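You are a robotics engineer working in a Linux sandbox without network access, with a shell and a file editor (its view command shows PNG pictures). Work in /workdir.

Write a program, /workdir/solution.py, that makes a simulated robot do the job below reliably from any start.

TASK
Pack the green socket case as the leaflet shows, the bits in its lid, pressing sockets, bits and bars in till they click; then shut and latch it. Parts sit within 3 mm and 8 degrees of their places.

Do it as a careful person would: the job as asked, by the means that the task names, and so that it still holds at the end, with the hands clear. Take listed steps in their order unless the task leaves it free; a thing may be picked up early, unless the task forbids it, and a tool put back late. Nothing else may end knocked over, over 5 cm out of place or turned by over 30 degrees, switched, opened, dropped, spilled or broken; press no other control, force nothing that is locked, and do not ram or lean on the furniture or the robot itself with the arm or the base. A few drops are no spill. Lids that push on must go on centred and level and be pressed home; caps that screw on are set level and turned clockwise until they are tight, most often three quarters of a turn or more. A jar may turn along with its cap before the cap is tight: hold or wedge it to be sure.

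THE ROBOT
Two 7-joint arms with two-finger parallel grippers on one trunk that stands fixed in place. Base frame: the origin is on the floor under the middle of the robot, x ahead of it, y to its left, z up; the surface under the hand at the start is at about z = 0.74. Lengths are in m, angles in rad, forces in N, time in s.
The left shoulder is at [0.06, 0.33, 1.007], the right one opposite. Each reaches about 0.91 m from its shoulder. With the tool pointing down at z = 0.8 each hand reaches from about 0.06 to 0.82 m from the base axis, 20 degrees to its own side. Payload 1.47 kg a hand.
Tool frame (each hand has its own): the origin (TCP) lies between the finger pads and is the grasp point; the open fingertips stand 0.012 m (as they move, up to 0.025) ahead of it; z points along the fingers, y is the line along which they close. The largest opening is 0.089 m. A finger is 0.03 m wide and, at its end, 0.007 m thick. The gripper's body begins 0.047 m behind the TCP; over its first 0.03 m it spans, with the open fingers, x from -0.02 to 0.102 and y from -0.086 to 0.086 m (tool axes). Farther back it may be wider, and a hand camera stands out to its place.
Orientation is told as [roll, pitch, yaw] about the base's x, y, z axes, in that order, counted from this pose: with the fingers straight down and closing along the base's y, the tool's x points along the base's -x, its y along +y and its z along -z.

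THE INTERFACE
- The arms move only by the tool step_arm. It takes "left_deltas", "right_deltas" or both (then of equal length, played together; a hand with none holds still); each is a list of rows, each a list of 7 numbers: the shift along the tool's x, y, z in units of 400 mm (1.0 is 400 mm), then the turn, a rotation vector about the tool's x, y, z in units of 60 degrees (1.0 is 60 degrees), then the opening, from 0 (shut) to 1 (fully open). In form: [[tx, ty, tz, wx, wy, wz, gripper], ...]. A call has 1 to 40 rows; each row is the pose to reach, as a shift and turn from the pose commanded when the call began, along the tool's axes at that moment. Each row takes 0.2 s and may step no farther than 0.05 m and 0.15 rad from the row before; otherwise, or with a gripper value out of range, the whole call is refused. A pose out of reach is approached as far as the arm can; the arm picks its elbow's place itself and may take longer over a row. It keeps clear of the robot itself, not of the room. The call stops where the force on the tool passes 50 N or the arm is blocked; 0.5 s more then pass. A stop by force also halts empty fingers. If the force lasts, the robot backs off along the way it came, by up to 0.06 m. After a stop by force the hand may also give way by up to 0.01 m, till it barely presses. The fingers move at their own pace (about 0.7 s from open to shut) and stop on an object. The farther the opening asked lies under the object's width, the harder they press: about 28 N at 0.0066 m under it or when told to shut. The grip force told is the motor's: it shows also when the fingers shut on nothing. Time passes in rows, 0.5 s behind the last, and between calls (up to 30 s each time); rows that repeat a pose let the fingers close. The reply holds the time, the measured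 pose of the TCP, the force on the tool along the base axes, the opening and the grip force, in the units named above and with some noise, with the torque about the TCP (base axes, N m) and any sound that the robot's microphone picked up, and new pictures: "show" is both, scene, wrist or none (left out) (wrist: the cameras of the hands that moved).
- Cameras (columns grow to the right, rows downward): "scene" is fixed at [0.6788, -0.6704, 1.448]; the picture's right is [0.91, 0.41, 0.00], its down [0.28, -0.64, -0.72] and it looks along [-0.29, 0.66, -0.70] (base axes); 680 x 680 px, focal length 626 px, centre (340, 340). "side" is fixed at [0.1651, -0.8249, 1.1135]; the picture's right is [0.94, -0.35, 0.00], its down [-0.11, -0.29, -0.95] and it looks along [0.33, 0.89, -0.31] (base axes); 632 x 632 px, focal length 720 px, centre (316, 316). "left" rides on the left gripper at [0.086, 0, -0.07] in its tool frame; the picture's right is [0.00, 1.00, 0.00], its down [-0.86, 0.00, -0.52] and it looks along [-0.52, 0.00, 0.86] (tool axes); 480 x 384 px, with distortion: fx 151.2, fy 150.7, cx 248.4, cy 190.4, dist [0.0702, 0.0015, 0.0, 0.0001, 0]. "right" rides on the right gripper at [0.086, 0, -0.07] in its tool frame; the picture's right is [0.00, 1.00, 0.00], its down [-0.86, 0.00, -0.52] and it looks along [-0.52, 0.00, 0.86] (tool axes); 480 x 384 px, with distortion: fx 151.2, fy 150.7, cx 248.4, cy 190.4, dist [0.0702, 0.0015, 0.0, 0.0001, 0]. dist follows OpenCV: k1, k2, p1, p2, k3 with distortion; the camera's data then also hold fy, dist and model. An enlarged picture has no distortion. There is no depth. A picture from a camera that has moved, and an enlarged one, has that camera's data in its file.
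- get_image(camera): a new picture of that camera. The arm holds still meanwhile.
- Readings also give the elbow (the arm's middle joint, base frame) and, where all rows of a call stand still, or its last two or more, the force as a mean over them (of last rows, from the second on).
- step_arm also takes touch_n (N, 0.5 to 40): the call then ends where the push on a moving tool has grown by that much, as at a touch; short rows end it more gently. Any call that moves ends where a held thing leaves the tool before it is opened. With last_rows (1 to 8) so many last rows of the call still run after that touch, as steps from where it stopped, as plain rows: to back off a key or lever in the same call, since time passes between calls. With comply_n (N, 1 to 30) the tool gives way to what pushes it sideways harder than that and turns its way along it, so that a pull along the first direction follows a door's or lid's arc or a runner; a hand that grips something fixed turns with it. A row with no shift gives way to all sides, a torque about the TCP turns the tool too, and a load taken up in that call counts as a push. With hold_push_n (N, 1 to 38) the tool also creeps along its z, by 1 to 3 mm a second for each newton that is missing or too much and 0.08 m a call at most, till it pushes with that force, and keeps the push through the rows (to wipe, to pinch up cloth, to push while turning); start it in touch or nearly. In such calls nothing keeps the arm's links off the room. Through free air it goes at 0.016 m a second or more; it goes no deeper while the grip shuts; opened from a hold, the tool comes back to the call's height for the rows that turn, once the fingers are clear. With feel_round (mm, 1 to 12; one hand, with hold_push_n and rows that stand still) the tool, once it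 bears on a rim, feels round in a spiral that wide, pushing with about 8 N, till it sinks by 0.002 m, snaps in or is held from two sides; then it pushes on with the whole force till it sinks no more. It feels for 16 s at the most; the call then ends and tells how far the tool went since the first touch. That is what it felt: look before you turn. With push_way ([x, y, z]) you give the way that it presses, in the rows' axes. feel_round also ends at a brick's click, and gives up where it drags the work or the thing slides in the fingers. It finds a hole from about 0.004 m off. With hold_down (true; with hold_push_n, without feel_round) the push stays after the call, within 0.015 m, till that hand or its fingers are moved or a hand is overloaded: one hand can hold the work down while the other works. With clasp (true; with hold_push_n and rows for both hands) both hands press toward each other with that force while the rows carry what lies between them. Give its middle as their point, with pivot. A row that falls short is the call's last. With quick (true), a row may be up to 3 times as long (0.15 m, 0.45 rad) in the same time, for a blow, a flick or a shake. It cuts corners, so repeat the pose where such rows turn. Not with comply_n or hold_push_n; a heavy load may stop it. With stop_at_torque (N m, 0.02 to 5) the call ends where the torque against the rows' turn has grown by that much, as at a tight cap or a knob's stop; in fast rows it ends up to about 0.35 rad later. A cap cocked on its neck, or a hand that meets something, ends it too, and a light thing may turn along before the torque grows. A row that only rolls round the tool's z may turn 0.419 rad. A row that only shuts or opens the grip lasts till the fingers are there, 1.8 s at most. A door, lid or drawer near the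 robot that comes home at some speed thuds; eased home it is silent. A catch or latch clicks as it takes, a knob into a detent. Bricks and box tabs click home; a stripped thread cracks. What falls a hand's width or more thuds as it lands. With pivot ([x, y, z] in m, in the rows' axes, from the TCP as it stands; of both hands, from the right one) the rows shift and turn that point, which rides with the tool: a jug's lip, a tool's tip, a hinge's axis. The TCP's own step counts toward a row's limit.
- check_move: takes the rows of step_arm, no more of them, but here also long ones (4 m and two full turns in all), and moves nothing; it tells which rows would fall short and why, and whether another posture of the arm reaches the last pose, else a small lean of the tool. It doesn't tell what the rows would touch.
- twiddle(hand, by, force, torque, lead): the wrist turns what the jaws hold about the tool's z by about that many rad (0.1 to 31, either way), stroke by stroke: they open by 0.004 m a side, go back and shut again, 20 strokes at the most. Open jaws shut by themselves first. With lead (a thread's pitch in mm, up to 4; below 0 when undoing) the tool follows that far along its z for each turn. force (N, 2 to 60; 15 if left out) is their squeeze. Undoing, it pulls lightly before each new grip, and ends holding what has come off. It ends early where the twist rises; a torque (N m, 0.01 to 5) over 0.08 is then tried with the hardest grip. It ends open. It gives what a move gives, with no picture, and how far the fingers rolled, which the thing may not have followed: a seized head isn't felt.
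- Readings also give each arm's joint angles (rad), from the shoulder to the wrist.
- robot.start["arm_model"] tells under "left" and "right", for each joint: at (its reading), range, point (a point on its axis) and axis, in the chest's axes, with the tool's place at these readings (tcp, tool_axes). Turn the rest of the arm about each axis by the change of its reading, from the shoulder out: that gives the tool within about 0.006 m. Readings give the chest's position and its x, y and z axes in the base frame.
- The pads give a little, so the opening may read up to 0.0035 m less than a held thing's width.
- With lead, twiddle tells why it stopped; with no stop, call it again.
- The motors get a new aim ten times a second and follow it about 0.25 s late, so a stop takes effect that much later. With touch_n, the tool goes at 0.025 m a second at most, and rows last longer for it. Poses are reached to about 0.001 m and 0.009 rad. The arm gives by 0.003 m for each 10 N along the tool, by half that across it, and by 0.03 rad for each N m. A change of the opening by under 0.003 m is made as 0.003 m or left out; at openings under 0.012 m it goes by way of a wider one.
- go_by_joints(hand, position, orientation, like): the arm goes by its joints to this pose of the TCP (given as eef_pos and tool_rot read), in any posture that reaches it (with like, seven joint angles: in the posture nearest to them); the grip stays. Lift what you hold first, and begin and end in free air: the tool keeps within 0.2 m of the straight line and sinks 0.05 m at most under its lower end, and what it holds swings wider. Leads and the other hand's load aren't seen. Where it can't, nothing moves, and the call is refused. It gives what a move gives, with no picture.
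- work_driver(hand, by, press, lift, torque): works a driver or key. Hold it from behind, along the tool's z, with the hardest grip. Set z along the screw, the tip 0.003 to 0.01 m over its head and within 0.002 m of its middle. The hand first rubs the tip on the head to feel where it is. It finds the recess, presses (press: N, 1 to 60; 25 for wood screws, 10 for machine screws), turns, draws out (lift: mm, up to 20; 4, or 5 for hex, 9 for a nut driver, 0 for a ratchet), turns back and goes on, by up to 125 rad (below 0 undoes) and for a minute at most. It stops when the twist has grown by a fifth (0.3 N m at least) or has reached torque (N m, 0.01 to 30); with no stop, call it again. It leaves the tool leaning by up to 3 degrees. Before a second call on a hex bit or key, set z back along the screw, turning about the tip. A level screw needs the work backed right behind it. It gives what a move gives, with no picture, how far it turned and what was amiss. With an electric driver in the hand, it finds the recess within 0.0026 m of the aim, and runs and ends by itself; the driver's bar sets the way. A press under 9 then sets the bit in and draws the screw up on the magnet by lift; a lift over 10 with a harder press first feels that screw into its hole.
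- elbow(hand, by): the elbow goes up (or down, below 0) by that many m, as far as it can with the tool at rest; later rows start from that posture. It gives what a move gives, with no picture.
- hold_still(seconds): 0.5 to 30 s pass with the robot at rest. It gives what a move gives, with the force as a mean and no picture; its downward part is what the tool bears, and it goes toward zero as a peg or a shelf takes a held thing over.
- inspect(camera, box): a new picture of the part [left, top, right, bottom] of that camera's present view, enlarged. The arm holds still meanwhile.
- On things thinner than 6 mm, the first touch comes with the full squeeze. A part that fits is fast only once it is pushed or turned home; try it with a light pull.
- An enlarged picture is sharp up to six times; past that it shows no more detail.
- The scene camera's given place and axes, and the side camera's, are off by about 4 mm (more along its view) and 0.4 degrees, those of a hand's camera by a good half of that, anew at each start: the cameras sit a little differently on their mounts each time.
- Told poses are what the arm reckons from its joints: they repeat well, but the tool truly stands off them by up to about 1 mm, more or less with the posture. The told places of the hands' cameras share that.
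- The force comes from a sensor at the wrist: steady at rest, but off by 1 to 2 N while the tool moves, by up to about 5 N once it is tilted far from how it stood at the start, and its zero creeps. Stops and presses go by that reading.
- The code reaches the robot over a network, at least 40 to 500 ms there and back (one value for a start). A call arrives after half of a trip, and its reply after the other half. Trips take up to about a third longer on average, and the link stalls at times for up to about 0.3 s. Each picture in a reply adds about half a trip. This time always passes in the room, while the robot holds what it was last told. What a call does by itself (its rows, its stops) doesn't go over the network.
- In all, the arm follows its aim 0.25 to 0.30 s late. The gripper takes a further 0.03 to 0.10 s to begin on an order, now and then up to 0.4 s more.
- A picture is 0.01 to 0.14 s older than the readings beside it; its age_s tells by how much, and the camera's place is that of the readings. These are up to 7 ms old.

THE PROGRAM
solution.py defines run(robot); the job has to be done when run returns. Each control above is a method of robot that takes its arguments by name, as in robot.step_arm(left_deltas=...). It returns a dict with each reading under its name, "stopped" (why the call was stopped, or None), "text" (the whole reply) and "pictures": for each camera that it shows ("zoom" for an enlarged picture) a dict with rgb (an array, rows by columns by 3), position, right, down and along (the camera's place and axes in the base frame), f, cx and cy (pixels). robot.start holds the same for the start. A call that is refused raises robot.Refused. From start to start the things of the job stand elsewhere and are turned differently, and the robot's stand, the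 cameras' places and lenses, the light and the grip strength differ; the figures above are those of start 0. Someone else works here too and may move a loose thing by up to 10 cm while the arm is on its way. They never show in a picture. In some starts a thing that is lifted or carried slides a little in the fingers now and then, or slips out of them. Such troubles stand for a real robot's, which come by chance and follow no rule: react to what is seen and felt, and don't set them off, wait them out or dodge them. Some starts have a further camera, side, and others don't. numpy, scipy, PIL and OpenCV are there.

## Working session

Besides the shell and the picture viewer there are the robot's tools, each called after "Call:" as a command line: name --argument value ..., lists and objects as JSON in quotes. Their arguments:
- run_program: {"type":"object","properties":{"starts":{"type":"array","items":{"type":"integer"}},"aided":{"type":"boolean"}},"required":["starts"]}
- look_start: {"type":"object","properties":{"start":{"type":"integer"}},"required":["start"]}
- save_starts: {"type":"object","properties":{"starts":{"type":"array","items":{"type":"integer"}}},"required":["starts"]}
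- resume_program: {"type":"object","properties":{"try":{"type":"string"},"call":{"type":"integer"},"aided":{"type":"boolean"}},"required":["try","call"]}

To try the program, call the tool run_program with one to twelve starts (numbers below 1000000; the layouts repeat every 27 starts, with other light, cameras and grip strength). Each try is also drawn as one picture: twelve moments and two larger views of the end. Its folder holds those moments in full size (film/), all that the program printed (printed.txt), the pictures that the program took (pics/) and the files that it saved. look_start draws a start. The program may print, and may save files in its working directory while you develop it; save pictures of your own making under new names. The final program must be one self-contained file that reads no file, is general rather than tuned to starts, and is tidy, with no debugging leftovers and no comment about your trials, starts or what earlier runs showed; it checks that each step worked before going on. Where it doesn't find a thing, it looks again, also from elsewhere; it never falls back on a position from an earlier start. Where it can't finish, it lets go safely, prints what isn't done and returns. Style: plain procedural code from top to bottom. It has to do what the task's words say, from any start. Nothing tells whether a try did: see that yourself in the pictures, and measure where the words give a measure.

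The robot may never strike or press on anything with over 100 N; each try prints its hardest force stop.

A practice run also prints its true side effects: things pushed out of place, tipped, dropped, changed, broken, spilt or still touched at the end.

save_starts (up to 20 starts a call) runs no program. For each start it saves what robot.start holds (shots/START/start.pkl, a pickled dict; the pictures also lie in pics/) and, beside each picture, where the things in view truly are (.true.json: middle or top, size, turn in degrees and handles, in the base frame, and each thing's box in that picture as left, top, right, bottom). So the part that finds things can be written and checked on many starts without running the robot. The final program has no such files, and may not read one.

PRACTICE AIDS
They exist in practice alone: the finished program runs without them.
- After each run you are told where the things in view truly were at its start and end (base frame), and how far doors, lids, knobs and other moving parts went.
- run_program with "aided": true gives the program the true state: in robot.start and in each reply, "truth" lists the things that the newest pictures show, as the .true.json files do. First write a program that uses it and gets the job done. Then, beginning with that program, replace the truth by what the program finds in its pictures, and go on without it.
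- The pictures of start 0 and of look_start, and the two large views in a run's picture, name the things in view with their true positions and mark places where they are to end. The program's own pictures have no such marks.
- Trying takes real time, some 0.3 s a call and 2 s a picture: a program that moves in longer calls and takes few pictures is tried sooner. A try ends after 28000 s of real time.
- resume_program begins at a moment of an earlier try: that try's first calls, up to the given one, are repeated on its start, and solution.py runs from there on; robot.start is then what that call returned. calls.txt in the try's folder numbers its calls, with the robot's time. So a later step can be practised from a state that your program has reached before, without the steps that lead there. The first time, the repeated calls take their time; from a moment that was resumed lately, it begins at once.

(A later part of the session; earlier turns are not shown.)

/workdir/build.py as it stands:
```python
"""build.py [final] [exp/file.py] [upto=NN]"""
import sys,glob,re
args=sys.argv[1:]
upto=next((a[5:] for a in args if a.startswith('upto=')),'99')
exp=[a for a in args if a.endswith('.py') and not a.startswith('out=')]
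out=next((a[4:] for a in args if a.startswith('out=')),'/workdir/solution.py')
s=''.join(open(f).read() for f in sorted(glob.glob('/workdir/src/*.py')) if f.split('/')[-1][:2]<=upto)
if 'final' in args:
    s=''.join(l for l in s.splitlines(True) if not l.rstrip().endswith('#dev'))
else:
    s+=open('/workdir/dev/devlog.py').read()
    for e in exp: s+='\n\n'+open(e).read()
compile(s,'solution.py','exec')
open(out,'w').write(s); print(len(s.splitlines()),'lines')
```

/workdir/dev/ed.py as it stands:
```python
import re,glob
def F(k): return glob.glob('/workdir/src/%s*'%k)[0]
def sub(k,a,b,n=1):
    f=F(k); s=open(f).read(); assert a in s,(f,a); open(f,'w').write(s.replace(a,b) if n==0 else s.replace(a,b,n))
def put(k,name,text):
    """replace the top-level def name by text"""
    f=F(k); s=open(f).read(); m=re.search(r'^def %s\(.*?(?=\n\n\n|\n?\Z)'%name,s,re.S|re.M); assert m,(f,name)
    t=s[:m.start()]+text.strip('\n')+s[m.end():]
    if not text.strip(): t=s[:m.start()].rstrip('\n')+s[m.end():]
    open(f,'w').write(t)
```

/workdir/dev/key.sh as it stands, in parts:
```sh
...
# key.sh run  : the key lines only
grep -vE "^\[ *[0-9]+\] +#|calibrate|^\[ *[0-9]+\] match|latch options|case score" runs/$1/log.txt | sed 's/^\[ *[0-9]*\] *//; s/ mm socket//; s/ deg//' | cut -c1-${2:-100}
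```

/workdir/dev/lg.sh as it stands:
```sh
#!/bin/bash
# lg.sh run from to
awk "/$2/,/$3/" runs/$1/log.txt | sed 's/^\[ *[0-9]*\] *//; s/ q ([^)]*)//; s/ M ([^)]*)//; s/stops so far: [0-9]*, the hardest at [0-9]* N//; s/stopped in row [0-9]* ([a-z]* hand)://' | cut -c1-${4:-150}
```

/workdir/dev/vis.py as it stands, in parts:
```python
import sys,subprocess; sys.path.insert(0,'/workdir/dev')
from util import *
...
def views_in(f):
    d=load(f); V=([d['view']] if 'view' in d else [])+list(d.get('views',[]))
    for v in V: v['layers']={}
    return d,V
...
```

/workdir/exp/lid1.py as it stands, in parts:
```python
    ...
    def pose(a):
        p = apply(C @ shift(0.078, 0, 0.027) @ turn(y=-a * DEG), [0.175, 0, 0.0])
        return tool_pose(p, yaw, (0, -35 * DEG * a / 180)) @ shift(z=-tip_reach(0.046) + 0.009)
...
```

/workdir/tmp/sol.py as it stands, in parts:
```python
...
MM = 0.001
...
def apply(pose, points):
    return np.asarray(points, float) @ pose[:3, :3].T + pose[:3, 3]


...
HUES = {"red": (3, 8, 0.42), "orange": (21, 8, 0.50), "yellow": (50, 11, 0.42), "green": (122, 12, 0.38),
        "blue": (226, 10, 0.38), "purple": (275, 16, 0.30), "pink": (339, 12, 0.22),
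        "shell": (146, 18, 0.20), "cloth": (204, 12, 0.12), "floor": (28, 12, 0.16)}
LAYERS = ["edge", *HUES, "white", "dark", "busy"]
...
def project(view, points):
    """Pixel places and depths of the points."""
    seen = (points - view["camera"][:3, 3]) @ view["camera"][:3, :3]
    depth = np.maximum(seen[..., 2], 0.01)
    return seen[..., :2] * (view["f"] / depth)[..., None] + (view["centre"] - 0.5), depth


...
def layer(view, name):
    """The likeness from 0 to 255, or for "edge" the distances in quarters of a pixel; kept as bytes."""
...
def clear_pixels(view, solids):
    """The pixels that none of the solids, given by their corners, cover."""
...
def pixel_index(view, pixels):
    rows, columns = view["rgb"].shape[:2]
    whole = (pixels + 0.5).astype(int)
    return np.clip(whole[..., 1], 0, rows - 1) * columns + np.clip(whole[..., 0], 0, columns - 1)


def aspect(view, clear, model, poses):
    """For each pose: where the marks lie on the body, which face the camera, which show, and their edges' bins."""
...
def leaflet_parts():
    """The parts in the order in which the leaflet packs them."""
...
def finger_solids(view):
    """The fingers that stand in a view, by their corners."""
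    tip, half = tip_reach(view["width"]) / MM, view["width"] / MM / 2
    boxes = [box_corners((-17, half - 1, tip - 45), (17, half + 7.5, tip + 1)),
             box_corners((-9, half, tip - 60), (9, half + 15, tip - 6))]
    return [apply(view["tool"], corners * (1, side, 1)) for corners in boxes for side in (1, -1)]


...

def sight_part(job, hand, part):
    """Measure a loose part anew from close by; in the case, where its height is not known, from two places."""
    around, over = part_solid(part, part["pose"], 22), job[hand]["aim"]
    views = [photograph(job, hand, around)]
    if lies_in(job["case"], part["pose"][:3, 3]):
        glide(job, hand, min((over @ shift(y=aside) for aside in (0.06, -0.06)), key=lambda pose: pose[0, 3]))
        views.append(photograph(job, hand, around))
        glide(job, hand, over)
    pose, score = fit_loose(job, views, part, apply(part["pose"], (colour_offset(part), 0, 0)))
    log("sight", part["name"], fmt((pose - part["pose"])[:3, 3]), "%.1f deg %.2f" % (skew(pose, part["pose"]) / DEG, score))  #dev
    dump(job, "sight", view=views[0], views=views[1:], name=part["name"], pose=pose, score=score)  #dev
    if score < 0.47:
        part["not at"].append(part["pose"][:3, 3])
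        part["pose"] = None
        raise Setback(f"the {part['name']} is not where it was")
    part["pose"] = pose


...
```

View /workdir/tmp/s1.png

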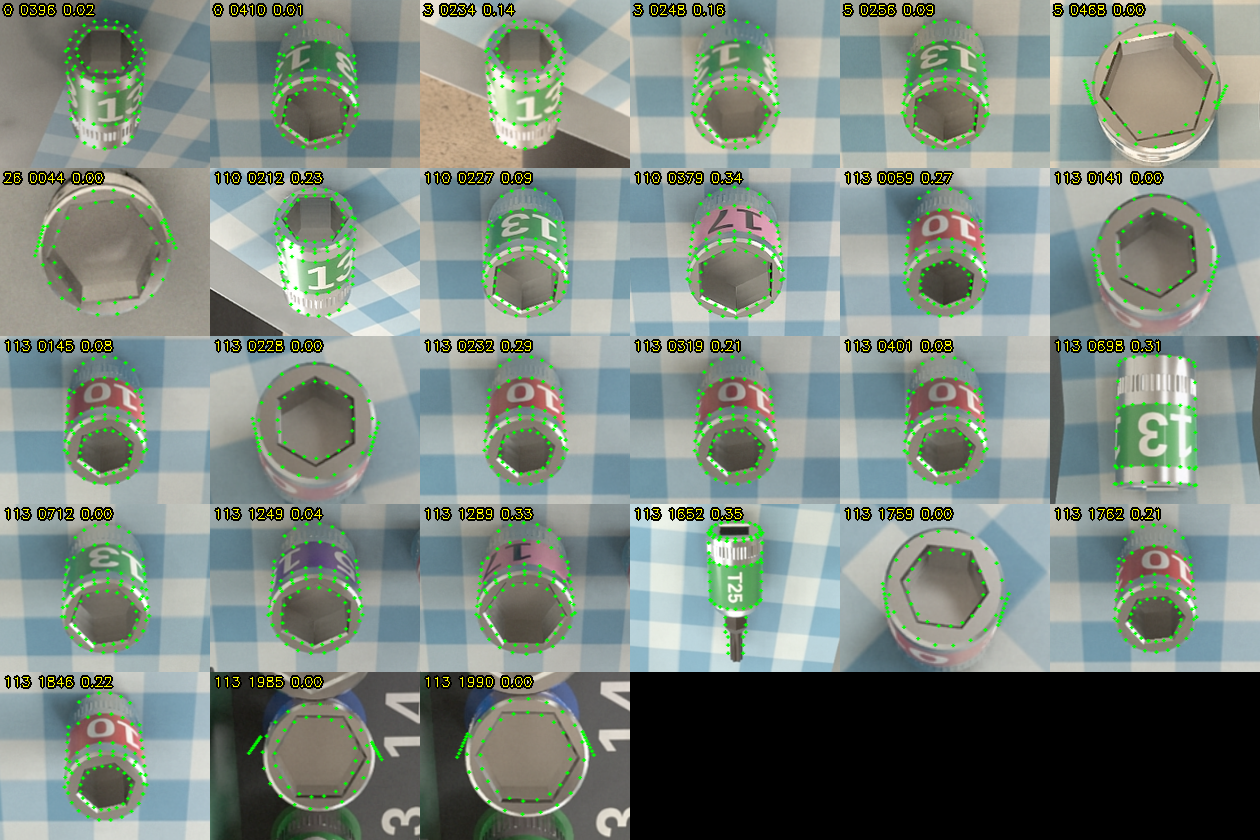

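```bash
cd /workdir; cat > tmp/e2.py <<'E'
import sys; sys.path.insert(0,'/workdir/dev')
from ed import *
sub('55','''def sight_part(job, hand, part):''','''def shows_other_colour(job, view, part, pose):
    """Whether the band at that pose clearly has the colour of another part of about the same shape."""
    model = part["model"]
    on_band = model[(model[:, 10] == LAYERS.index(part["colour"])) & (model[:, 11] > 0)]
    points, _, shown, _ = aspect(view, clear_pixels(view, finger_solids(view)), on_band, pose[None])
    if shown.sum() < 8:
        return False
    pixels = pixel_index(view, project(view, apply(pose, points[shown]))[0])
    hue, saturation, _ = np.float32(layer(view, "hsv").reshape(-1, 3)[pixels]).T
    off = {name: np.where(saturation > 0.25, np.abs((hue - middle + 180) % 360 - 180), 180)
           for name, (middle, _, _) in HUES.items()}
    off["white"] = np.full(len(hue), 25 if part["colour"] == "white" or saturation.max() < 0.2 else 180)
    alike = [each for each in job["parts"]
             if each["kind"] == part["kind"] and abs(each["width"] - part["width"]) < 4 * MM]
    return any(np.mean(off[each["colour"]] + 10 < np.minimum(off[part["colour"]], 45)) > 0.5 for each in alike)


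def sight_part(job, hand, part):''')
sub('55','if score < 0.47:','if score < 0.47 or shows_other_colour(job, views[0], part, pose):')
E
python3 tmp/e2.py; cat > tmp/k3.py <<'E'
import sys; sys.path.insert(0,'/workdir/dev')
from vis import *
from collections import Counter
job={'parts':leaflet_parts()}; P={p['name']:p for p in job['parts']}; C=Counter(); M=Counter()
for f in sorted(glob.glob('/workdir/runs/01[678]*/d*_sight.pkl')):
    d,V=views_in(f); p=P[d['name']]
    if d['score']<.47: continue
    if shows_other_colour(job,V[0],p,d['pose']): print('FALSE',f,d['name'])
    for q in job['parts']:
        if q is not p and q['kind']==p['kind']!='bar' and abs(q['width']-p['width'])<.0025:
            r=shows_other_colour(job,V[0],q,d['pose']); C[r]+=1
            if not r: M[p['name']+' as '+q['colour']]+=1
print(C,M)
E
timeout 500 python3 tmp/k3.py
```

```text
Counter({True: 565, False: 122}) Counter({'10 mm socket as green': 12, '12 mm socket as blue': 8, '13 mm socket as red': 8, '15 mm socket as blue': 8, '17 mm socket as white': 8, '19 mm socket as pink': 8, '10 mm socket as yellow': 8, '11 mm socket as blue': 7, '13 mm socket as orange': 7, '13 mm socket as blue': 7, '15 mm socket as pink': 7, '14 mm socket as orange': 5, '14 mm socket as yellow': 5, '14 mm socket as purple': 5, '13 mm socket as yellow': 4, '14 mm socket as green': 4, '10 mm socket as orange': 4, '11 mm socket as red': 3, '12 mm socket as red': 1, '17 mm socket as purple': 1, 'purple bit as white': 1, 'green bit as white': 1})
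```

```bash
cd /workdir; sed -i 's/45)) > 0.5 for each in alike/45)) > 0.35 for each in alike/' src/55_looking.py; timeout 500 python3 tmp/k3.py | cut -c1-600; python3 build.py; df -h /workdir | tail -1; du -sh runs
```

```text
Counter({True: 618, False: 69}) Counter({'17 mm socket as white': 8, '19 mm socket as pink': 8, '13 mm socket as red': 6, '10 mm socket as green': 6, '13 mm socket as blue': 5, '15 mm socket as blue': 5, '14 mm socket as orange': 4, '14 mm socket as yellow': 4, '14 mm socket as purple': 4, '15 mm socket as pink': 4, '10 mm socket as yellow': 4, '14 mm socket as green': 3, '10 mm socket as orange': 3, '11 mm socket as red': 2, '13 mm socket as orange': 1, '13 mm socket as yellow': 1, '12 mm socket as blue': 1})
1956 lines
/dev/vda        252G  2.9G   79G   4% /
1.3G	runs
```

Call:
run_program --starts '[135,136,138,139,141,145,146,153]'

```text
start 135: the program ran to its end; ended at 1066 s after 791 calls; force stops 0; side effects: none; picture: runs/019_start135/film.png
truly, at the start (base frame, m): green socket case middle [0.447, 0.04, 0.753], turned -88.0 degrees; large ratchet middle [0.607, -0.206, 0.753], turned -93.0 degrees; ten millimetre socket middle [0.329, 0.154, 0.748], turned 67.0 degrees; eleven millimetre socket middle [0.393, 0.301, 0.749], turned -73.0 degrees; twelve millimetre socket middle [0.674, 0.356, 0.749], turned 118.0 degrees; thirteen millimetre socket middle [0.468, 0.422, 0.75], turned 18.0 degrees; fourteen millimetre socket middle [0.717, 0.12, 0.75], turned -100.0 degrees; fifteen millimetre socket middle [0.544, 0.35, 0.751], turned -51.0 degrees; seventeen millimetre socket middle [0.443, 0.289, 0.752], turned -118.0 degrees; nineteen millimetre socket middle [0.36, 0.247, 0.755], turned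 79.0 degrees; red bit socket middle [0.437, -0.341, 0.749], turned 49.0 degrees; orange bit socket middle [0.481, -0.194, 0.749], turned -36.0 degrees; yellow bit socket middle [0.348, -0.167, 0.749], turned 112.0 degrees; green bit socket middle [0.532, -0.361, 0.749], turned 130.0 degrees; blue bit socket middle [0.458, -0.256, 0.749], turned 56.0 degrees; purple bit socket middle [0.375, -0.347, 0.749], turned -4.0 degrees
truly, at the end (base frame, m): green socket case middle [0.442, 0.04, 0.753], turned -88.0 degrees; large ratchet middle [0.397, 0.032, 0.762], turned -88.0 degrees; ten millimetre socket middle [0.485, 0.152, 0.76], turned -79.0 degrees; eleven millimetre socket middle [0.486, 0.122, 0.76], turned 107.0 degrees; twelve millimetre socket middle [0.488, 0.092, 0.76], turned -59.0 degrees; thirteen millimetre socket middle [0.489, 0.061, 0.76], turned 172.0 degrees; fourteen millimetre socket middle [0.49, 0.03, 0.76], turned 179.0 degrees; fifteen millimetre socket middle [0.492, -0.001, 0.76], turned 134.0 degrees; seventeen millimetre socket middle [0.493, -0.033, 0.761], turned -176.0 degrees; nineteen millimetre socket middle [0.495, -0.064, 0.76], turned 81.0 degrees; red bit socket middle [0.439, 0.145, 0.777], turned 92.0 degrees; orange bit socket middle [0.44, 0.11, 0.777], turned 92.0 degrees; yellow bit socket middle [0.442, 0.076, 0.777], turned 93.0 degrees; green bit socket middle [0.443, 0.041, 0.777], turned 91.0 degrees; blue bit socket middle [0.445, 0.006, 0.777], turned 93.0 degrees; purple bit socket middle [0.446, -0.029, 0.777], turned 92.0 degrees
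The case is packed, shut and latched.

start 136: the program ran to its end; ended at 1685 s after 1283 calls; force stops 1, the hardest at 50 N; side effects: none; picture: runs/019_start136/film.png
truly, at the start (base frame, m): green socket case middle [0.488, 0.05, 0.753], turned -90.0 degrees; large ratchet middle [0.66, -0.282, 0.753], turned -94.0 degrees; ten millimetre socket middle [0.507, 0.253, 0.748], turned 87.0 degrees; eleven millimetre socket middle [0.529, 0.409, 0.749], turned -31.0 degrees; twelve millimetre socket middle [0.801, 0.352, 0.749], turned 35.0 degrees; thirteen millimetre socket middle [0.39, 0.402, 0.75], turned -84.0 degrees; fourteen millimetre socket middle [0.768, 0.298, 0.75], turned 145.0 degrees; fifteen millimetre socket middle [0.491, 0.303, 0.751], turned -75.0 degrees; seventeen millimetre socket middle [0.42, 0.246, 0.752], turned -122.0 degrees; nineteen millimetre socket middle [0.576, 0.347, 0.755], turned -37.0 degrees; red bit socket middle [0.594, -0.146, 0.749], turned -50.0 degrees; orange bit socket middle [0.411, -0.214, 0.749], turned -62.0 degrees; yellow bit socket middle [0.397, -0.128, 0.749], turned -99.0 degrees; green bit socket middle [0.55, -0.338, 0.749], turned -63.0 degrees; blue bit socket middle [0.48, -0.212, 0.749], turned -105.0 degrees; purple bit socket middle [0.385, 0.012, 0.749], turned -172.0 degrees
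truly, at the end (base frame, m): green socket case middle [0.486, 0.054, 0.753], turned -89.0 degrees; large ratchet middle [0.441, 0.049, 0.762], turned -89.0 degrees; ten millimetre socket middle [0.533, 0.164, 0.76], turned 63.0 degrees; eleven millimetre socket middle [0.534, 0.134, 0.76], turned -180.0 degrees; twelve millimetre socket middle [0.534, 0.104, 0.76], turned 96.0 degrees; thirteen millimetre socket middle [0.534, 0.073, 0.76], turned 96.0 degrees; fourteen millimetre socket middle [0.534, 0.042, 0.76], turned 158.0 degrees; fifteen millimetre socket middle [0.535, 0.011, 0.76], turned 104.0 degrees; seventeen millimetre socket middle [0.535, -0.021, 0.76], turned 59.0 degrees; nineteen millimetre socket middle [0.536, -0.053, 0.76], turned -36.0 degrees; red bit socket middle [0.486, 0.159, 0.777], turned 90.0 degrees; orange bit socket middle [0.487, 0.124, 0.777], turned 91.0 degrees; yellow bit socket middle [0.487, 0.089, 0.777], turned 89.0 degrees; green bit socket middle [0.488, 0.054, 0.777], turned 90.0 degrees; blue bit socket middle [0.488, 0.019, 0.777], turned 90.0 degrees; purple bit socket middle [0.488, -0.016, 0.777], turned 90.0 degrees
Setback with the 10 mm socket: the 10 mm socket has not gone home
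Setback with the 10 mm socket: the 10 mm socket does not sit in the fingers as it should
Setback with the 10 mm socket: the left hand was stopped: stopped in row 5 (left hand): the held thing left the tool; the commanded pose is now the measured one
Setback with the 10 mm socket: the right hand was stopped: the arm fell short
Setback with the 12 mm socket: the left hand was stopped: stopped in row 5 (left hand): the held thing left the tool; the commanded pose is now the measured one
solution.py:321: RuntimeWarning: overflow encountered in multiply
  values = 4 * edge_distances(view) if name == "edge" else 255 * likeness(view, name)
Setback with the 14 mm socket: the left hand was stopped: stopped in row 5 (left hand): the held thing left the tool; the commanded pose is now the measured one
Setback with the white bit: the right hand was stopped: stopped in row 1 (right hand): the held thing left the tool; the commanded pose is now the measured one
Setback with the lid: the back of the case is not where it was seen
The case is packed, shut and latched.

start 138: the program ran to its end; ended at 1280 s after 836 calls; force stops 0; side effects: none; picture: runs/019_start138/film.png
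truly, at the start (base frame, m): green socket case middle [0.495, 0.104, 0.753], turned -94.0 degrees; large ratchet middle [0.681, -0.173, 0.753], turned -90.0 degrees; ten millimetre socket middle [0.686, 0.357, 0.748], turned 43.0 degrees; eleven millimetre socket middle [0.467, 0.316, 0.749], turned -82.0 degrees; twelve millimetre socket middle [0.777, 0.064, 0.749], turned 19.0 degrees; thirteen millimetre socket middle [0.373, 0.358, 0.75], turned 35.0 degrees; fourteen millimetre socket middle [0.609, 0.354, 0.75], turned 110.0 degrees; fifteen millimetre socket middle [0.793, 0.406, 0.751], turned -144.0 degrees; seventeen millimetre socket middle [0.552, 0.366, 0.752], turned 171.0 degrees; nineteen millimetre socket middle [0.772, 0.255, 0.755], turned 51.0 degrees; red bit socket middle [0.38, 0.134, 0.749], turned -172.0 degrees; orange bit socket middle [0.406, -0.182, 0.749], turned -1.0 degrees; yellow bit socket middle [0.539, -0.164, 0.749], turned -32.0 degrees; green bit socket middle [0.537, -0.286, 0.749], turned 126.0 degrees; blue bit socket middle [0.38, 0.067, 0.749], turned -11.0 degrees; purple bit socket middle [0.479, -0.137, 0.749], turned -137.0 degrees
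truly, at the end (base frame, m): green socket case middle [0.492, 0.105, 0.753], turned -94.0 degrees; large ratchet middle [0.446, 0.102, 0.759], turned -94.0 degrees; ten millimetre socket middle [0.547, 0.211, 0.76], turned 160.0 degrees; eleven millimetre socket middle [0.545, 0.181, 0.76], turned 100.0 degrees; twelve millimetre socket middle [0.543, 0.151, 0.76], turned -167.0 degrees; thirteen millimetre socket middle [0.541, 0.12, 0.76], turned -90.0 degrees; fourteen millimetre socket middle [0.539, 0.089, 0.76], turned -76.0 degrees; fifteen millimetre socket middle [0.537, 0.058, 0.76], turned 34.0 degrees; seventeen millimetre socket middle [0.535, 0.027, 0.76], turned 46.0 degrees; nineteen millimetre socket middle [0.533, -0.005, 0.76], turned 46.0 degrees; red bit socket middle [0.5, 0.21, 0.777], turned 87.0 degrees; orange bit socket middle [0.498, 0.175, 0.777], turned 86.0 degrees; yellow bit socket middle [0.496, 0.14, 0.777], turned 88.0 degrees; green bit socket middle [0.493, 0.105, 0.777], turned 85.0 degrees; blue bit socket middle [0.491, 0.07, 0.777], turned 85.0 degrees; purple bit socket middle [0.488, 0.035, 0.777], turned 87.0 degrees
The case is packed, shut and latched.

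start 139: the program ran to its end; ended at 1165 s after 959 calls; force stops 1, the hardest at 50 N; side effects: none; picture: runs/019_start139/film.png
truly, at the start (base frame, m): green socket case middle [0.491, -0.016, 0.753], turned -88.0 degrees; large ratchet middle [0.664, -0.298, 0.753], turned -91.0 degrees; ten millimetre socket middle [0.593, 0.252, 0.748], turned -69.0 degrees; eleven millimetre socket middle [0.66, 0.241, 0.749], turned -57.0 degrees; twelve millimetre socket middle [0.628, 0.34, 0.749], turned -86.0 degrees; thirteen millimetre socket middle [0.383, 0.093, 0.75], turned 89.0 degrees; fourteen millimetre socket middle [0.431, 0.166, 0.75], turned -12.0 degrees; fifteen millimetre socket middle [0.671, 0.174, 0.751], turned 154.0 degrees; seventeen millimetre socket middle [0.555, 0.183, 0.752], turned 132.0 degrees; nineteen millimetre socket middle [0.684, 0.34, 0.755], turned -123.0 degrees; red bit socket middle [0.457, -0.292, 0.749], turned 35.0 degrees; orange bit socket middle [0.618, -0.165, 0.749], turned 89.0 degrees; yellow bit socket middle [0.455, -0.203, 0.749], turned 160.0 degrees; green bit socket middle [0.505, -0.375, 0.749], turned 132.0 degrees; blue bit socket middle [0.417, -0.38, 0.749], turned 155.0 degrees; purple bit socket middle [0.531, -0.259, 0.749], turned 81.0 degrees
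truly, at the end (base frame, m): green socket case middle [0.486, -0.014, 0.753], turned -88.0 degrees; large ratchet middle [0.441, -0.022, 0.759], turned -88.0 degrees; ten millimetre socket middle [0.53, 0.098, 0.76], turned 110.0 degrees; eleven millimetre socket middle [0.531, 0.067, 0.76], turned 123.0 degrees; twelve millimetre socket middle [0.532, 0.037, 0.76], turned 95.0 degrees; thirteen millimetre socket middle [0.533, 0.006, 0.76], turned -173.0 degrees; fourteen millimetre socket middle [0.535, -0.025, 0.76], turned 171.0 degrees; fifteen millimetre socket middle [0.536, -0.056, 0.76], turned -84.0 degrees; seventeen millimetre socket middle [0.537, -0.088, 0.76], turned -108.0 degrees; nineteen millimetre socket middle [0.539, -0.119, 0.76], turned -121.0 degrees; red bit socket middle [0.483, 0.091, 0.777], turned 93.0 degrees; orange bit socket middle [0.484, 0.056, 0.777], turned 92.0 degrees; yellow bit socket middle [0.486, 0.021, 0.777], turned 93.0 degrees; green bit socket middle [0.487, -0.014, 0.777], turned 93.0 degrees; blue bit socket middle [0.489, -0.049, 0.777], turned 92.0 degrees; purple bit socket middle [0.49, -0.084, 0.777], turned 92.0 degrees
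Setback with the 13 mm socket: the 13 mm socket is not where it was
Setback with the 13 mm socket: the fingers did not close on the 13 mm socket
Setback with the 13 mm socket: the 13 mm socket is not where it was
The case is packed, shut and latched.

start 141: the program ran to its end; ended at 1199 s after 854 calls; force stops 0; side effects: none; picture: runs/019_start141/film.png
truly, at the start (base frame, m): green socket case middle [0.525, -0.096, 0.753], turned -97.0 degrees; large ratchet middle [0.685, -0.485, 0.753], turned -87.0 degrees; ten millimetre socket middle [0.397, -0.112, 0.748], turned -103.0 degrees; eleven millimetre socket middle [0.386, -0.168, 0.749], turned 175.0 degrees; twelve millimetre socket middle [0.497, 0.188, 0.749], turned 93.0 degrees; thirteen millimetre socket middle [0.392, 0.088, 0.75], turned -143.0 degrees; fourteen millimetre socket middle [0.706, 0.088, 0.75], turned -173.0 degrees; fifteen millimetre socket middle [0.467, 0.119, 0.751], turned -87.0 degrees; seventeen millimetre socket middle [0.621, 0.166, 0.752], turned 177.0 degrees; nineteen millimetre socket middle [0.626, 0.116, 0.755], turned -103.0 degrees; red bit socket middle [0.391, -0.027, 0.749], turned -175.0 degrees; orange bit socket middle [0.568, -0.402, 0.749], turned 169.0 degrees; yellow bit socket middle [0.511, -0.287, 0.749], turned 59.0 degrees; green bit socket middle [0.474, -0.429, 0.749], turned 121.0 degrees; blue bit socket middle [0.374, -0.222, 0.749], turned 147.0 degrees; purple bit socket middle [0.652, -0.305, 0.749], turned 30.0 degrees
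truly, at the end (base frame, m): green socket case middle [0.524, -0.096, 0.753], turned -97.0 degrees; large ratchet middle [0.478, -0.096, 0.759], turned -97.0 degrees; ten millimetre socket middle [0.585, 0.007, 0.76], turned 72.0 degrees; eleven millimetre socket middle [0.581, -0.023, 0.76], turned 20.0 degrees; twelve millimetre socket middle [0.578, -0.053, 0.76], turned -97.0 degrees; thirteen millimetre socket middle [0.574, -0.084, 0.76], turned 34.0 degrees; fourteen millimetre socket middle [0.57, -0.114, 0.76], turned -2.0 degrees; fifteen millimetre socket middle [0.566, -0.145, 0.76], turned 87.0 degrees; seventeen millimetre socket middle [0.562, -0.177, 0.76], turned -12.0 degrees; nineteen millimetre socket middle [0.559, -0.208, 0.761], turned -109.0 degrees; red bit socket middle [0.538, 0.008, 0.777], turned 83.0 degrees; orange bit socket middle [0.533, -0.027, 0.777], turned 83.0 degrees; yellow bit socket middle [0.529, -0.062, 0.777], turned 84.0 degrees; green bit socket middle [0.525, -0.096, 0.777], turned 84.0 degrees; blue bit socket middle [0.521, -0.131, 0.777], turned 83.0 degrees; purple bit socket middle [0.517, -0.166, 0.777], turned 83.0 degrees
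Setback with the 17 mm socket: the left hand was stopped: stopped in row 5 (left hand): the held thing left the tool; the commanded pose is now the measured one
The case is packed, shut and latched.

start 145: the program ran to its end; ended at 1301 s after 886 calls; force stops 0; side effects: none; picture: runs/019_start145/film.png
truly, at the start (base frame, m): green socket case middle [0.505, 0.076, 0.753], turned -93.0 degrees; large ratchet middle [0.643, -0.387, 0.753], turned 86.0 degrees; ten millimetre socket middle [0.656, 0.341, 0.748], turned -88.0 degrees; eleven millimetre socket middle [0.606, 0.314, 0.749], turned -85.0 degrees; twelve millimetre socket middle [0.387, 0.077, 0.749], turned -44.0 degrees; thirteen millimetre socket middle [0.384, -0.006, 0.75], turned -142.0 degrees; fourteen millimetre socket middle [0.446, 0.298, 0.75], turned -29.0 degrees; fifteen millimetre socket middle [0.647, 0.262, 0.751], turned 93.0 degrees; seventeen millimetre socket middle [0.562, 0.274, 0.752], turned -85.0 degrees; nineteen millimetre socket middle [0.518, 0.314, 0.755], turned -88.0 degrees; red bit socket middle [0.378, -0.335, 0.749], turned -107.0 degrees; orange bit socket middle [0.675, -0.117, 0.749], turned 104.0 degrees; yellow bit socket middle [0.581, -0.194, 0.749], turned 105.0 degrees; green bit socket middle [0.572, -0.286, 0.749], turned 66.0 degrees; blue bit socket middle [0.42, -0.119, 0.749], turned 160.0 degrees; purple bit socket middle [0.42, -0.194, 0.749], turned 137.0 degrees
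truly, at the end (base frame, m): green socket case middle [0.503, 0.076, 0.753], turned -93.0 degrees; large ratchet middle [0.457, 0.072, 0.759], turned -93.0 degrees; ten millimetre socket middle [0.556, 0.184, 0.76], turned 90.0 degrees; eleven millimetre socket middle [0.555, 0.153, 0.76], turned 89.0 degrees; twelve millimetre socket middle [0.553, 0.123, 0.76], turned 160.0 degrees; thirteen millimetre socket middle [0.552, 0.092, 0.76], turned 65.0 degrees; fourteen millimetre socket middle [0.551, 0.061, 0.76], turned 179.0 degrees; fifteen millimetre socket middle [0.549, 0.03, 0.76], turned -88.0 degrees; seventeen millimetre socket middle [0.548, -0.002, 0.76], turned 92.0 degrees; nineteen millimetre socket middle [0.546, -0.033, 0.76], turned -90.0 degrees; red bit socket middle [0.509, 0.181, 0.777], turned 87.0 degrees; orange bit socket middle [0.508, 0.146, 0.777], turned 88.0 degrees; yellow bit socket middle [0.506, 0.111, 0.777], turned 86.0 degrees; green bit socket middle [0.504, 0.076, 0.777], turned 89.0 degrees; blue bit socket middle [0.503, 0.041, 0.777], turned 87.0 degrees; purple bit socket middle [0.501, 0.006, 0.777], turned 87.0 degrees
Setback with the yellow bit: the fingers did not close on the yellow bit
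Setback with the yellow bit: the yellow bit is not where it was
The case is packed, shut and latched.

start 146: the program ran to its end; ended at 1372 s after 935 calls; force stops 1, the hardest at 50 N; side effects: none; picture: runs/019_start146/film.png
truly, at the start (base frame, m): green socket case middle [0.496, -0.053, 0.753], turned -92.0 degrees; large ratchet middle [0.671, -0.342, 0.753], turned 90.0 degrees; ten millimetre socket middle [0.813, 0.093, 0.748], turned -111.0 degrees; eleven millimetre socket middle [0.613, 0.131, 0.749], turned -157.0 degrees; twelve millimetre socket middle [0.797, -0.019, 0.749], turned 102.0 degrees; thirteen millimetre socket middle [0.458, 0.158, 0.75], turned 115.0 degrees; fourteen millimetre socket middle [0.659, 0.117, 0.75], turned 86.0 degrees; fifteen millimetre socket middle [0.485, 0.33, 0.751], turned 142.0 degrees; seventeen millimetre socket middle [0.387, 0.31, 0.752], turned 119.0 degrees; nineteen millimetre socket middle [0.422, 0.231, 0.755], turned -99.0 degrees; red bit socket middle [0.381, -0.105, 0.749], turned -21.0 degrees; orange bit socket middle [0.52, -0.299, 0.749], turned -57.0 degrees; yellow bit socket middle [0.411, -0.239, 0.749], turned 103.0 degrees; green bit socket middle [0.603, -0.246, 0.749], turned 31.0 degrees; blue bit socket middle [0.413, -0.304, 0.749], turned 141.0 degrees; purple bit socket middle [0.542, -0.234, 0.749], turned -1.0 degrees
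truly, at the end (base frame, m): green socket case middle [0.492, -0.053, 0.753], turned -93.0 degrees; large ratchet middle [0.447, -0.057, 0.759], turned -93.0 degrees; ten millimetre socket middle [0.545, 0.055, 0.76], turned 65.0 degrees; eleven millimetre socket middle [0.544, 0.024, 0.76], turned -104.0 degrees; twelve millimetre socket middle [0.542, -0.006, 0.76], turned -80.0 degrees; thirteen millimetre socket middle [0.541, -0.037, 0.76], turned -96.0 degrees; fourteen millimetre socket middle [0.54, -0.068, 0.76], turned -96.0 degrees; fifteen millimetre socket middle [0.538, -0.099, 0.76], turned -102.0 degrees; seventeen millimetre socket middle [0.537, -0.13, 0.76], turned -95.0 degrees; nineteen millimetre socket middle [0.536, -0.162, 0.76], turned -102.0 degrees; red bit socket middle [0.498, 0.052, 0.777], turned 87.0 degrees; orange bit socket middle [0.496, 0.017, 0.777], turned 87.0 degrees; yellow bit socket middle [0.495, -0.018, 0.777], turned 86.0 degrees; green bit socket middle [0.493, -0.053, 0.777], turned 87.0 degrees; blue bit socket middle [0.492, -0.088, 0.777], turned 88.0 degrees; purple bit socket middle [0.49, -0.123, 0.777], turned 87.0 degrees
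Setback with the 11 mm socket: the fingers did not close on the 11 mm socket
Setback with the 11 mm socket: the 11 mm socket is not where it was
Setback with the long bar: the long bar is not where it was
The case is packed, shut and latched.

start 153: the program ran to its end; ended at 1065 s after 843 calls; force stops 0; side effects: none; picture: runs/019_start153/film.png
truly, at the start (base frame, m): green socket case middle [0.516, -0.043, 0.753], turned -87.0 degrees; large ratchet middle [0.628, -0.317, 0.753], turned -92.0 degrees; ten millimetre socket middle [0.617, 0.264, 0.748], turned -116.0 degrees; eleven millimetre socket middle [0.343, 0.275, 0.749], turned -54.0 degrees; twelve millimetre socket middle [0.439, 0.339, 0.749], turned -94.0 degrees; thirteen millimetre socket middle [0.468, 0.25, 0.75], turned -50.0 degrees; fourteen millimetre socket middle [0.465, 0.151, 0.75], turned 111.0 degrees; fifteen millimetre socket middle [0.376, 0.357, 0.751], turned -48.0 degrees; seventeen millimetre socket middle [0.418, 0.17, 0.752], turned -6.0 degrees; nineteen millimetre socket middle [0.39, 0.054, 0.755], turned 120.0 degrees; red bit socket middle [0.506, -0.464, 0.749], turned 110.0 degrees; orange bit socket middle [0.395, -0.436, 0.749], turned 25.0 degrees; yellow bit socket middle [0.318, -0.332, 0.749], turned -1.0 degrees; green bit socket middle [0.369, -0.245, 0.749], turned -172.0 degrees; blue bit socket middle [0.424, -0.232, 0.749], turned -54.0 degrees; purple bit socket middle [0.372, -0.351, 0.749], turned -1.0 degrees
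truly, at the end (base frame, m): green socket case middle [0.488, -0.044, 0.753], turned -87.0 degrees; large ratchet middle [0.443, -0.052, 0.759], turned -87.0 degrees; ten millimetre socket middle [0.531, 0.068, 0.76], turned 66.0 degrees; eleven millimetre socket middle [0.532, 0.038, 0.76], turned 160.0 degrees; twelve millimetre socket middle [0.534, 0.007, 0.76], turned 88.0 degrees; thirteen millimetre socket middle [0.535, -0.023, 0.76], turned 164.0 degrees; fourteen millimetre socket middle [0.537, -0.054, 0.76], turned -95.0 degrees; fifteen millimetre socket middle [0.538, -0.085, 0.76], turned 162.0 degrees; seventeen millimetre socket middle [0.539, -0.117, 0.76], turned -123.0 degrees; nineteen millimetre socket middle [0.541, -0.149, 0.76], turned 122.0 degrees; red bit socket middle [0.484, 0.061, 0.777], turned 93.0 degrees; orange bit socket middle [0.486, 0.026, 0.777], turned 93.0 degrees; yellow bit socket middle [0.487, -0.009, 0.777], turned 94.0 degrees; green bit socket middle [0.489, -0.044, 0.777], turned 93.0 degrees; blue bit socket middle [0.491, -0.079, 0.777], turned 92.0 degrees; purple bit socket middle [0.492, -0.114, 0.777], turned 92.0 degrees
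The case is packed, shut and latched.
```

```bash
cd /workdir; cp solution.py tmp/sol019.py; for s in 135 136 138; do echo == $s; bash dev/lg.sh 019_start$s "contact ratchet" "===== ratchet" 140; done; grep -h "seated ratchet" runs/019*/log.txt; tail -qn1 runs/019*/log.txt | cut -c1-30
```

```text
== 135
contact ratchet (-0.2 -0.6 2.9)
#491 t634 r n1 (399.8 40.2 776.7) (-88 -0 -0) err (0.8 1.2 4.0) F (-1.3 -2.4 4.6) w 14.3/0.0 g28  
#492 t635 r n1 (399.7 40.1 776.6) (-88 0 0) err (1.9 2.5 6.4) F (-1.1 -1.5 8.6) w 14.3/0.0 g28  
#493 t636 r n1 (399.6 40.1 776.8) (-88 -0 -1) err (-0.1 0.0 0.2) F (0.2 -0.5 -2.5) w 14.3/0.0 g28  
#494 t637 r n1 (399.7 40.2 776.9) (-88 -0 -1) err (0.0 0.1 0.3) F (0.2 -0.7 -0.2) w 18.4/18.3 g0  
#495 t638 r n4 (399.7 41.0 835.2) (-88 -0 -1) err (0.0 0.9 0.2) F (0.1 -0.7 -0.3) w 18.4/18.3 g0  
#496 t640 r n1 (400.0 40.7 835.0) (-88 -0 -1) err (0.3 0.6 0.0) F (0.2 -0.4 -0.3) w 59.7/60.0 g0  
case (0.1 0.2 0.8) 0.1 deg 0.63
seated ratchet (-0.0 -1.0 0.3) 1.0 deg 0.76
===== ratchet clicked True
== 136
contact ratchet (0.1 -0.1 3.3)
#825 t1054 r n1 (443.1 60.3 776.3) (91 -0 -1) err (0.3 1.1 3.8) F (-0.2 -1.2 3.8) w 14.4/0.0 g28  
#826 t1055 r n1 (443.0 60.3 776.3) (91 -1 -1) err (1.2 2.3 6.3) F (0.2 -2.0 6.6) w 14.4/0.0 g27  
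#827 t1056 r n1 (442.9 60.1 776.3) (91 -0 -1) err (-0.1 -0.2 0.0) F (0.8 -0.8 -1.6) w 14.4/0.0 g28  
#828 t1057 r n1 (443.2 60.2 776.5) (91 -0 -1) err (0.2 -0.1 0.2) F (1.0 -0.8 0.1) w 18.8/18.4 g0  
#829 t1059 r n4 (442.5 60.9 834.7) (91 -0 -1) err (-0.5 0.6 -0.3) F (1.0 -1.0 0.0) w 18.8/18.4 g0  
#830 t1060 r n1 (442.7 60.9 834.6) (91 -0 -1) err (-0.3 0.6 -0.4) F (1.0 -0.8 0.1) w 60.0/60.0 g0  
case (0.2 0.4 -0.1) -0.1 deg 0.65
seated ratchet (0.1 2.4 0.2) 0.8 deg 0.71
===== ratchet clicked True
== 138
contact ratchet (0.0 0.1 0.2)
#527 t769 r n1 (447.6 111.2 774.0) (-94 -0 0) err (0.1 0.1 0.2) F (0.1 0.6 -2.5) w 14.5/0.0 g28  
#528 t771 r n1 (447.4 110.4 774.0) (-94 -0 0) err (-0.1 -0.7 0.2) F (0.4 0.5 0.0) w 18.7/18.5 g0  
#529 t773 r n5 (447.6 111.4 835.2) (-94 -0 0) err (0.1 0.3 0.2) F (0.3 0.3 0.0) w 18.7/18.5 g0  
#530 t774 r n1 (447.5 111.4 834.9) (-94 -0 0) err (0.0 0.3 -0.1) F (0.4 0.5 -0.2) w 60.0/60.0 g0  
case (-0.1 -0.2 0.0) 0.1 deg 0.63
seated ratchet (-0.3 0.7 -0.3) 0.2 deg 0.82
===== ratchet clicked True
[ 992] seated ratchet (-0.0 -1.0 0.3) 1.0 deg 0.76
[1500] seated ratchet (1.1 -0.3 1.4) 1.3 deg 0.71
[1523] seated ratchet (0.1 2.4 0.2) 0.8 deg 0.71
[2162] seated ratchet (-0.2 1.9 0.3) 1.0 deg 0.76
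[1160] seated ratchet (-0.3 0.7 -0.3) 0.2 deg 0.82
[1714] seated ratchet (-0.1 0.0 -0.3) 0.7 deg 0.70
[1172] seated ratchet (-0.1 -0.4 -0.5) 0.5 deg 0.77
[1671] seated ratchet (0.2 -0.3 -0.3) 0.6 deg 0.73
[1170] seated ratchet (0.5 0.8 -1.7) 0.7 deg 0.81
[1628] seated ratchet (0.7 0.9 -0.4) 0.4 deg 0.77
[1053] seated ratchet (-0.9 0.2 -0.2) 0.3 deg 0.83
[1736] seated ratchet (-0.5 -0.4 -0.8) 0.2 deg 0.77
[1386] seated ratchet (-0.1 0.3 -0.8) 0.6 deg 0.80
[1908] seated ratchet (0.3 -0.2 -0.4) 0.4 deg 0.79
[1015] seated ratchet (-0.3 -0.0 -0.9) 0.4 deg 0.82
[1500] seated ratchet (-0.6 0.2 -0.2) 0.8 deg 0.77
[1665]    #791 t1066 l n1 (300
[2384]    #1283 t1685 l n1 (30
[1883]    #836 t1280 r n1 (299
[1829]    #959 t1165 r n1 (300
[1778]    #854 t1199 r n1 (300
[1916]    #886 t1301 r n1 (300
[2067]    #935 t1372 r n1 (300
[1725]    #843 t1065 r n1 (299
```

```bash
cd /workdir; for s in 136 139 146; do echo == $s; n=$(grep -n "passed 50\|hardest at 50" runs/019_start$s/log.txt | head -1 | cut -d: -f1); sed -n "$((n-14)),$((n+6))p" runs/019_start$s/log.txt | sed 's/^\[ *[0-9]*\] *//; s/ q ([^)]*)//; s/ M ([^)]*)//; s/stops so far: [0-9]*, the hardest at [0-9]* N//' | cut -c1-170; done
```

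```text
== 136
#1160 t1507 l n1 (534.4 42.6 796.0) (90 0 -0) err (0.3 -0.3 0.0) F (-0.6 -0.3 0.6) w 19.6/0.0 g28  
case (-0.4 -0.5 0.4) 0.1 deg 0.66
held 14 mm socket (0.0 -0.1 0.2) 0.5 deg 0.66
on peg (0.0 0.6 4.8) 0.4 deg
#1163 t1509 l n1 (534.2 42.7 796.4) (90 0 -0) err (0.1 -0.2 0.4) F (-1.2 0.7 0.7) w 24.0/23.6 g0  
#1164 t1510 l n2 (534.6 43.5 813.7) (91 -0 -0) err (0.5 0.6 0.0) F (-1.2 0.7 0.5) w 24.0/23.6 g0  
#1165 t1511 l n1 (534.9 43.0 814.2) (90 0 -0) err (0.5 0.5 0.5) F (-1.3 0.8 0.6) w 24.0/23.6 g0  
#1166 t1512 l n1 (534.9 43.0 814.2) (90 0 -0) err (0.5 0.5 0.5) F (-1.2 0.6 0.6) w 0.0/0.0 g23  
#1167 t1514 l n7 (534.7 41.4 805.2) (90 0 -0) err (0.3 -1.1 10.5) F (-1.4 0.3 1.2) w 0.0/0.0 g22 {'touch_n': 4} stopped in row 6 (left hand): TOUCH
press from (5.5)
#1168 t1515 l n1 (534.3 41.8 805.2) (90 -0 0) err (-0.2 0.4 4.0) F (-1.6 -0.7 6.3) w 0.0/0.0 g22  
#1169 t1516 l n1 (534.1 42.0 804.8) (90 -0 0) err (0.9 -0.1 7.6) F (-0.8 0.2 12.0) w 0.0/0.0 g22  
#1170 t1517 l n1 (533.6 42.0 803.6) (91 -1 0) err (1.5 -0.8 10.4) F (0.4 -0.3 15.2) w 0.0/0.0 g22  
#1171 t1518 l n1 (533.5 42.1 803.1) (90 -1 1) err (2.0 -1.2 12.4) F (0.1 0.5 18.7) w 0.0/0.0 g22  
#1172 t1519 l n1 (532.7 42.6 800.0) (91 -1 1) err (1.8 -1.2 11.8) F (-1.5 0.6 1.4) w 0.0/0.0 g22  heard: snap |  | stopped in row 1 (left hand): the force on the tool pas
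#1173 t1520 l n1 (532.8 42.5 800.0) (91 -1 1) err (0.1 -0.1 0.0) F (-1.5 1.1 1.2) w 0.0/0.0 g22  
#1174 t1521 l n3 (533.2 43.0 834.2) (91 -1 1) err (0.5 0.4 -0.8) F (-1.1 0.6 0.2) w 0.0/0.0 g23  
===== 14 mm socket clicked True
#1175 t1522 l n1 (533.4 42.2 865.2) (91 -1 1) err (0.7 -0.4 0.2) F (-1.6 0.8 0.9) w 0.0/0.0 g22  
#1176 t1525 l n12 (507.5 54.7 870.7) (1 -0 -0) err (0.2 -0.1 0.3) F (-1.3 0.2 0.5) w 79.6/80.0 g0  
case (2.0 -1.2 -0.1) -0.1 deg 0.59
== 139
held 12 mm socket (-0.2 0.1 0.3) 0.2 deg 0.73
on peg (-0.2 -0.0 4.9) 0.2 deg
#191 t233 l n1 (536.0 36.9 795.4) (93 -0 -0) err (0.0 0.1 -0.5) F (0.0 -0.2 0.6) w 22.0/22.0 g0  
#192 t234 l n2 (535.7 37.1 813.2) (93 -0 0) err (-0.3 0.3 -0.4) F (-0.1 -0.3 0.1) w 22.0/22.0 g0  
#193 t235 l n1 (536.5 37.1 813.5) (93 -0 0) err (0.1 0.3 -0.1) F (0.0 -0.1 0.3) w 22.0/22.0 g0  
#194 t236 l n1 (536.6 37.1 813.4) (93 -0 -0) err (0.2 0.3 -0.2) F (0.0 -0.2 0.3) w 0.0/0.0 g22  
#195 t238 l n7 (537.0 37.0 805.7) (93 -0 -0) err (0.6 0.2 11.1) F (0.0 -0.2 0.9) w 0.0/0.0 g22 {'touch_n': 4} stopped in row 5 (left hand): TOUCH
press from (6.1)
#196 t238 l n1 (538.1 37.0 806.0) (93 -0 0) err (1.1 0.0 4.3) F (-0.7 1.1 7.0) w 0.0/0.0 g22  
#197 t239 l n1 (538.0 37.1 805.9) (92 -1 0) err (2.8 -1.0 8.2) F (-0.9 1.2 11.6) w 0.0/0.0 g22  
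#198 t240 l n1 (536.3 37.3 804.6) (93 -1 0) err (2.9 -2.0 10.9) F (-1.2 0.7 15.6) w 0.0/0.0 g22  
#199 t241 l n1 (535.9 37.4 804.3) (92 -1 0) err (3.7 -2.6 13.1) F (-1.0 1.2 18.1) w 0.0/0.0 g22  
#200 t241 l n1 (535.9 37.6 803.9) (92 -1 1) err (4.9 -3.2 15.2) F (-0.8 0.7 20.5) w 0.0/0.0 g22  
#201 t242 l n1 (535.7 37.7 803.5) (92 -1 1) err (5.9 -3.9 17.3) F (-0.3 0.0 22.6) w 0.0/0.0 g22  
#202 t243 l n1 (535.4 37.7 800.7) (93 -1 1) err (6.7 -4.5 17.0) F (0.2 -0.3 0.3) w 0.0/0.0 g22  heard: snap |  | stopped in row 1 (left hand): the force on the tool passe
#203 t244 l n1 (535.3 37.7 800.5) (93 -1 1) err (-0.1 0.0 -0.2) F (-0.1 -0.1 0.3) w 0.0/0.0 g22  
#204 t245 l n3 (534.5 38.5 834.7) (93 -1 1) err (-0.9 0.8 -0.3) F (0.0 0.2 0.1) w 0.0/0.0 g22  
===== 12 mm socket clicked True
--- move 13 mm socket right (0 0) cost 0.0 seat
#205 t246 l n1 (534.7 37.9 864.6) (93 -1 1) err (-0.7 0.2 -0.4) F (-0.3 -0.2 0.4) w 0.0/0.0 g23  
#206 t248 l n0 (299.6 500.0 1029.7) (132 -0 0) err (-0.4 0.0 -0.3) F (-0.2 -0.3 0.3) w 0.0/0.0 g22  
== 146
on peg (-0.4 -0.1 6.5) 1.0 deg
#246 t375 l n1 (545.9 -3.7 796.7) (88 -0 0) err (0.0 0.8 0.2) F (0.4 0.2 -0.3) w 22.0/22.4 g0  
#247 t376 l n2 (545.5 -3.7 814.2) (88 -0 0) err (-0.4 0.8 0.5) F (0.3 0.0 -0.6) w 22.0/22.4 g0  
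#248 t377 l n1 (547.3 -4.7 814.2) (88 0 0) err (0.2 0.4 0.5) F (0.7 0.7 -0.3) w 22.0/22.4 g0  
#249 t379 l n1 (547.2 -4.8 813.5) (88 0 -0) err (0.1 0.3 -0.2) F (0.1 0.2 -0.2) w 0.0/0.0 g22  
#250 t380 l n7 (547.5 -5.5 807.5) (88 -0 -0) err (0.4 -0.4 12.8) F (0.4 0.2 0.5) w 0.0/0.0 g22 {'touch_n': 4} stopped in row 5 (left hand): TOUCH
press from (7.8)
#251 t381 l n1 (548.2 -6.4 806.9) (88 -0 0) err (0.6 -0.9 3.4) F (0.1 -0.8 4.4) w 0.0/0.0 g22  
#252 t382 l n1 (548.0 -6.3 806.3) (88 -1 0) err (1.9 -1.7 6.8) F (0.7 -1.5 8.2) w 0.0/0.0 g21  
#253 t384 l n1 (548.0 -6.3 805.9) (88 -1 0) err (3.3 -2.5 10.4) F (1.0 -0.6 11.8) w 0.0/0.0 g22  
#254 t384 l n1 (547.7 -6.0 805.5) (88 -1 1) err (4.3 -3.1 14.0) F (1.1 -0.6 16.5) w 0.0/0.0 g22  
#255 t386 l n1 (547.7 -5.9 804.4) (88 -1 1) err (5.1 -3.6 15.4) F (1.2 -1.1 18.1) w 0.0/0.0 g22  
#256 t386 l n1 (547.7 -5.9 804.1) (88 -1 1) err (5.9 -4.0 17.6) F (0.8 -0.2 21.3) w 0.0/0.0 g22  
#257 t388 l n1 (547.5 -5.7 803.9) (88 -2 1) err (6.5 -4.5 19.9) F (1.1 -0.6 23.9) w 0.0/0.0 g22  
#258 t389 l n1 (547.3 -5.2 800.0) (88 -2 1) err (7.1 -4.5 18.5) F (-0.5 0.3 1.2) w 0.0/0.0 g22  heard: snap |  | stopped in row 1 (left hand): the force on the tool passe
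#259 t390 l n1 (547.7 -5.4 800.0) (88 -2 1) err (0.4 -0.2 0.0) F (0.1 0.6 0.2) w 0.0/0.0 g22  
#260 t391 l n3 (547.6 -6.0 834.4) (88 -2 1) err (0.3 -0.8 -0.6) F (0.3 0.2 -0.4) w 0.0/0.0 g22  
===== 12 mm socket clicked True
--- move 13 mm socket left (-0 -35) cost 3.4 (472.0 160.0 755.0)
#261 t393 l n1 (547.2 -5.5 863.8) (88 -2 1) err (-0.1 -0.3 -1.2) F (0.3 0.1 -0.7) w 0.0/0.0 g22  
#262 t397 l n0 (452.7 169.9 865.0) (-64 0 -35) err (0.2 0.8 0.0) F (0.3 0.1 -0.4) w 0.0/0.0 g22  
```

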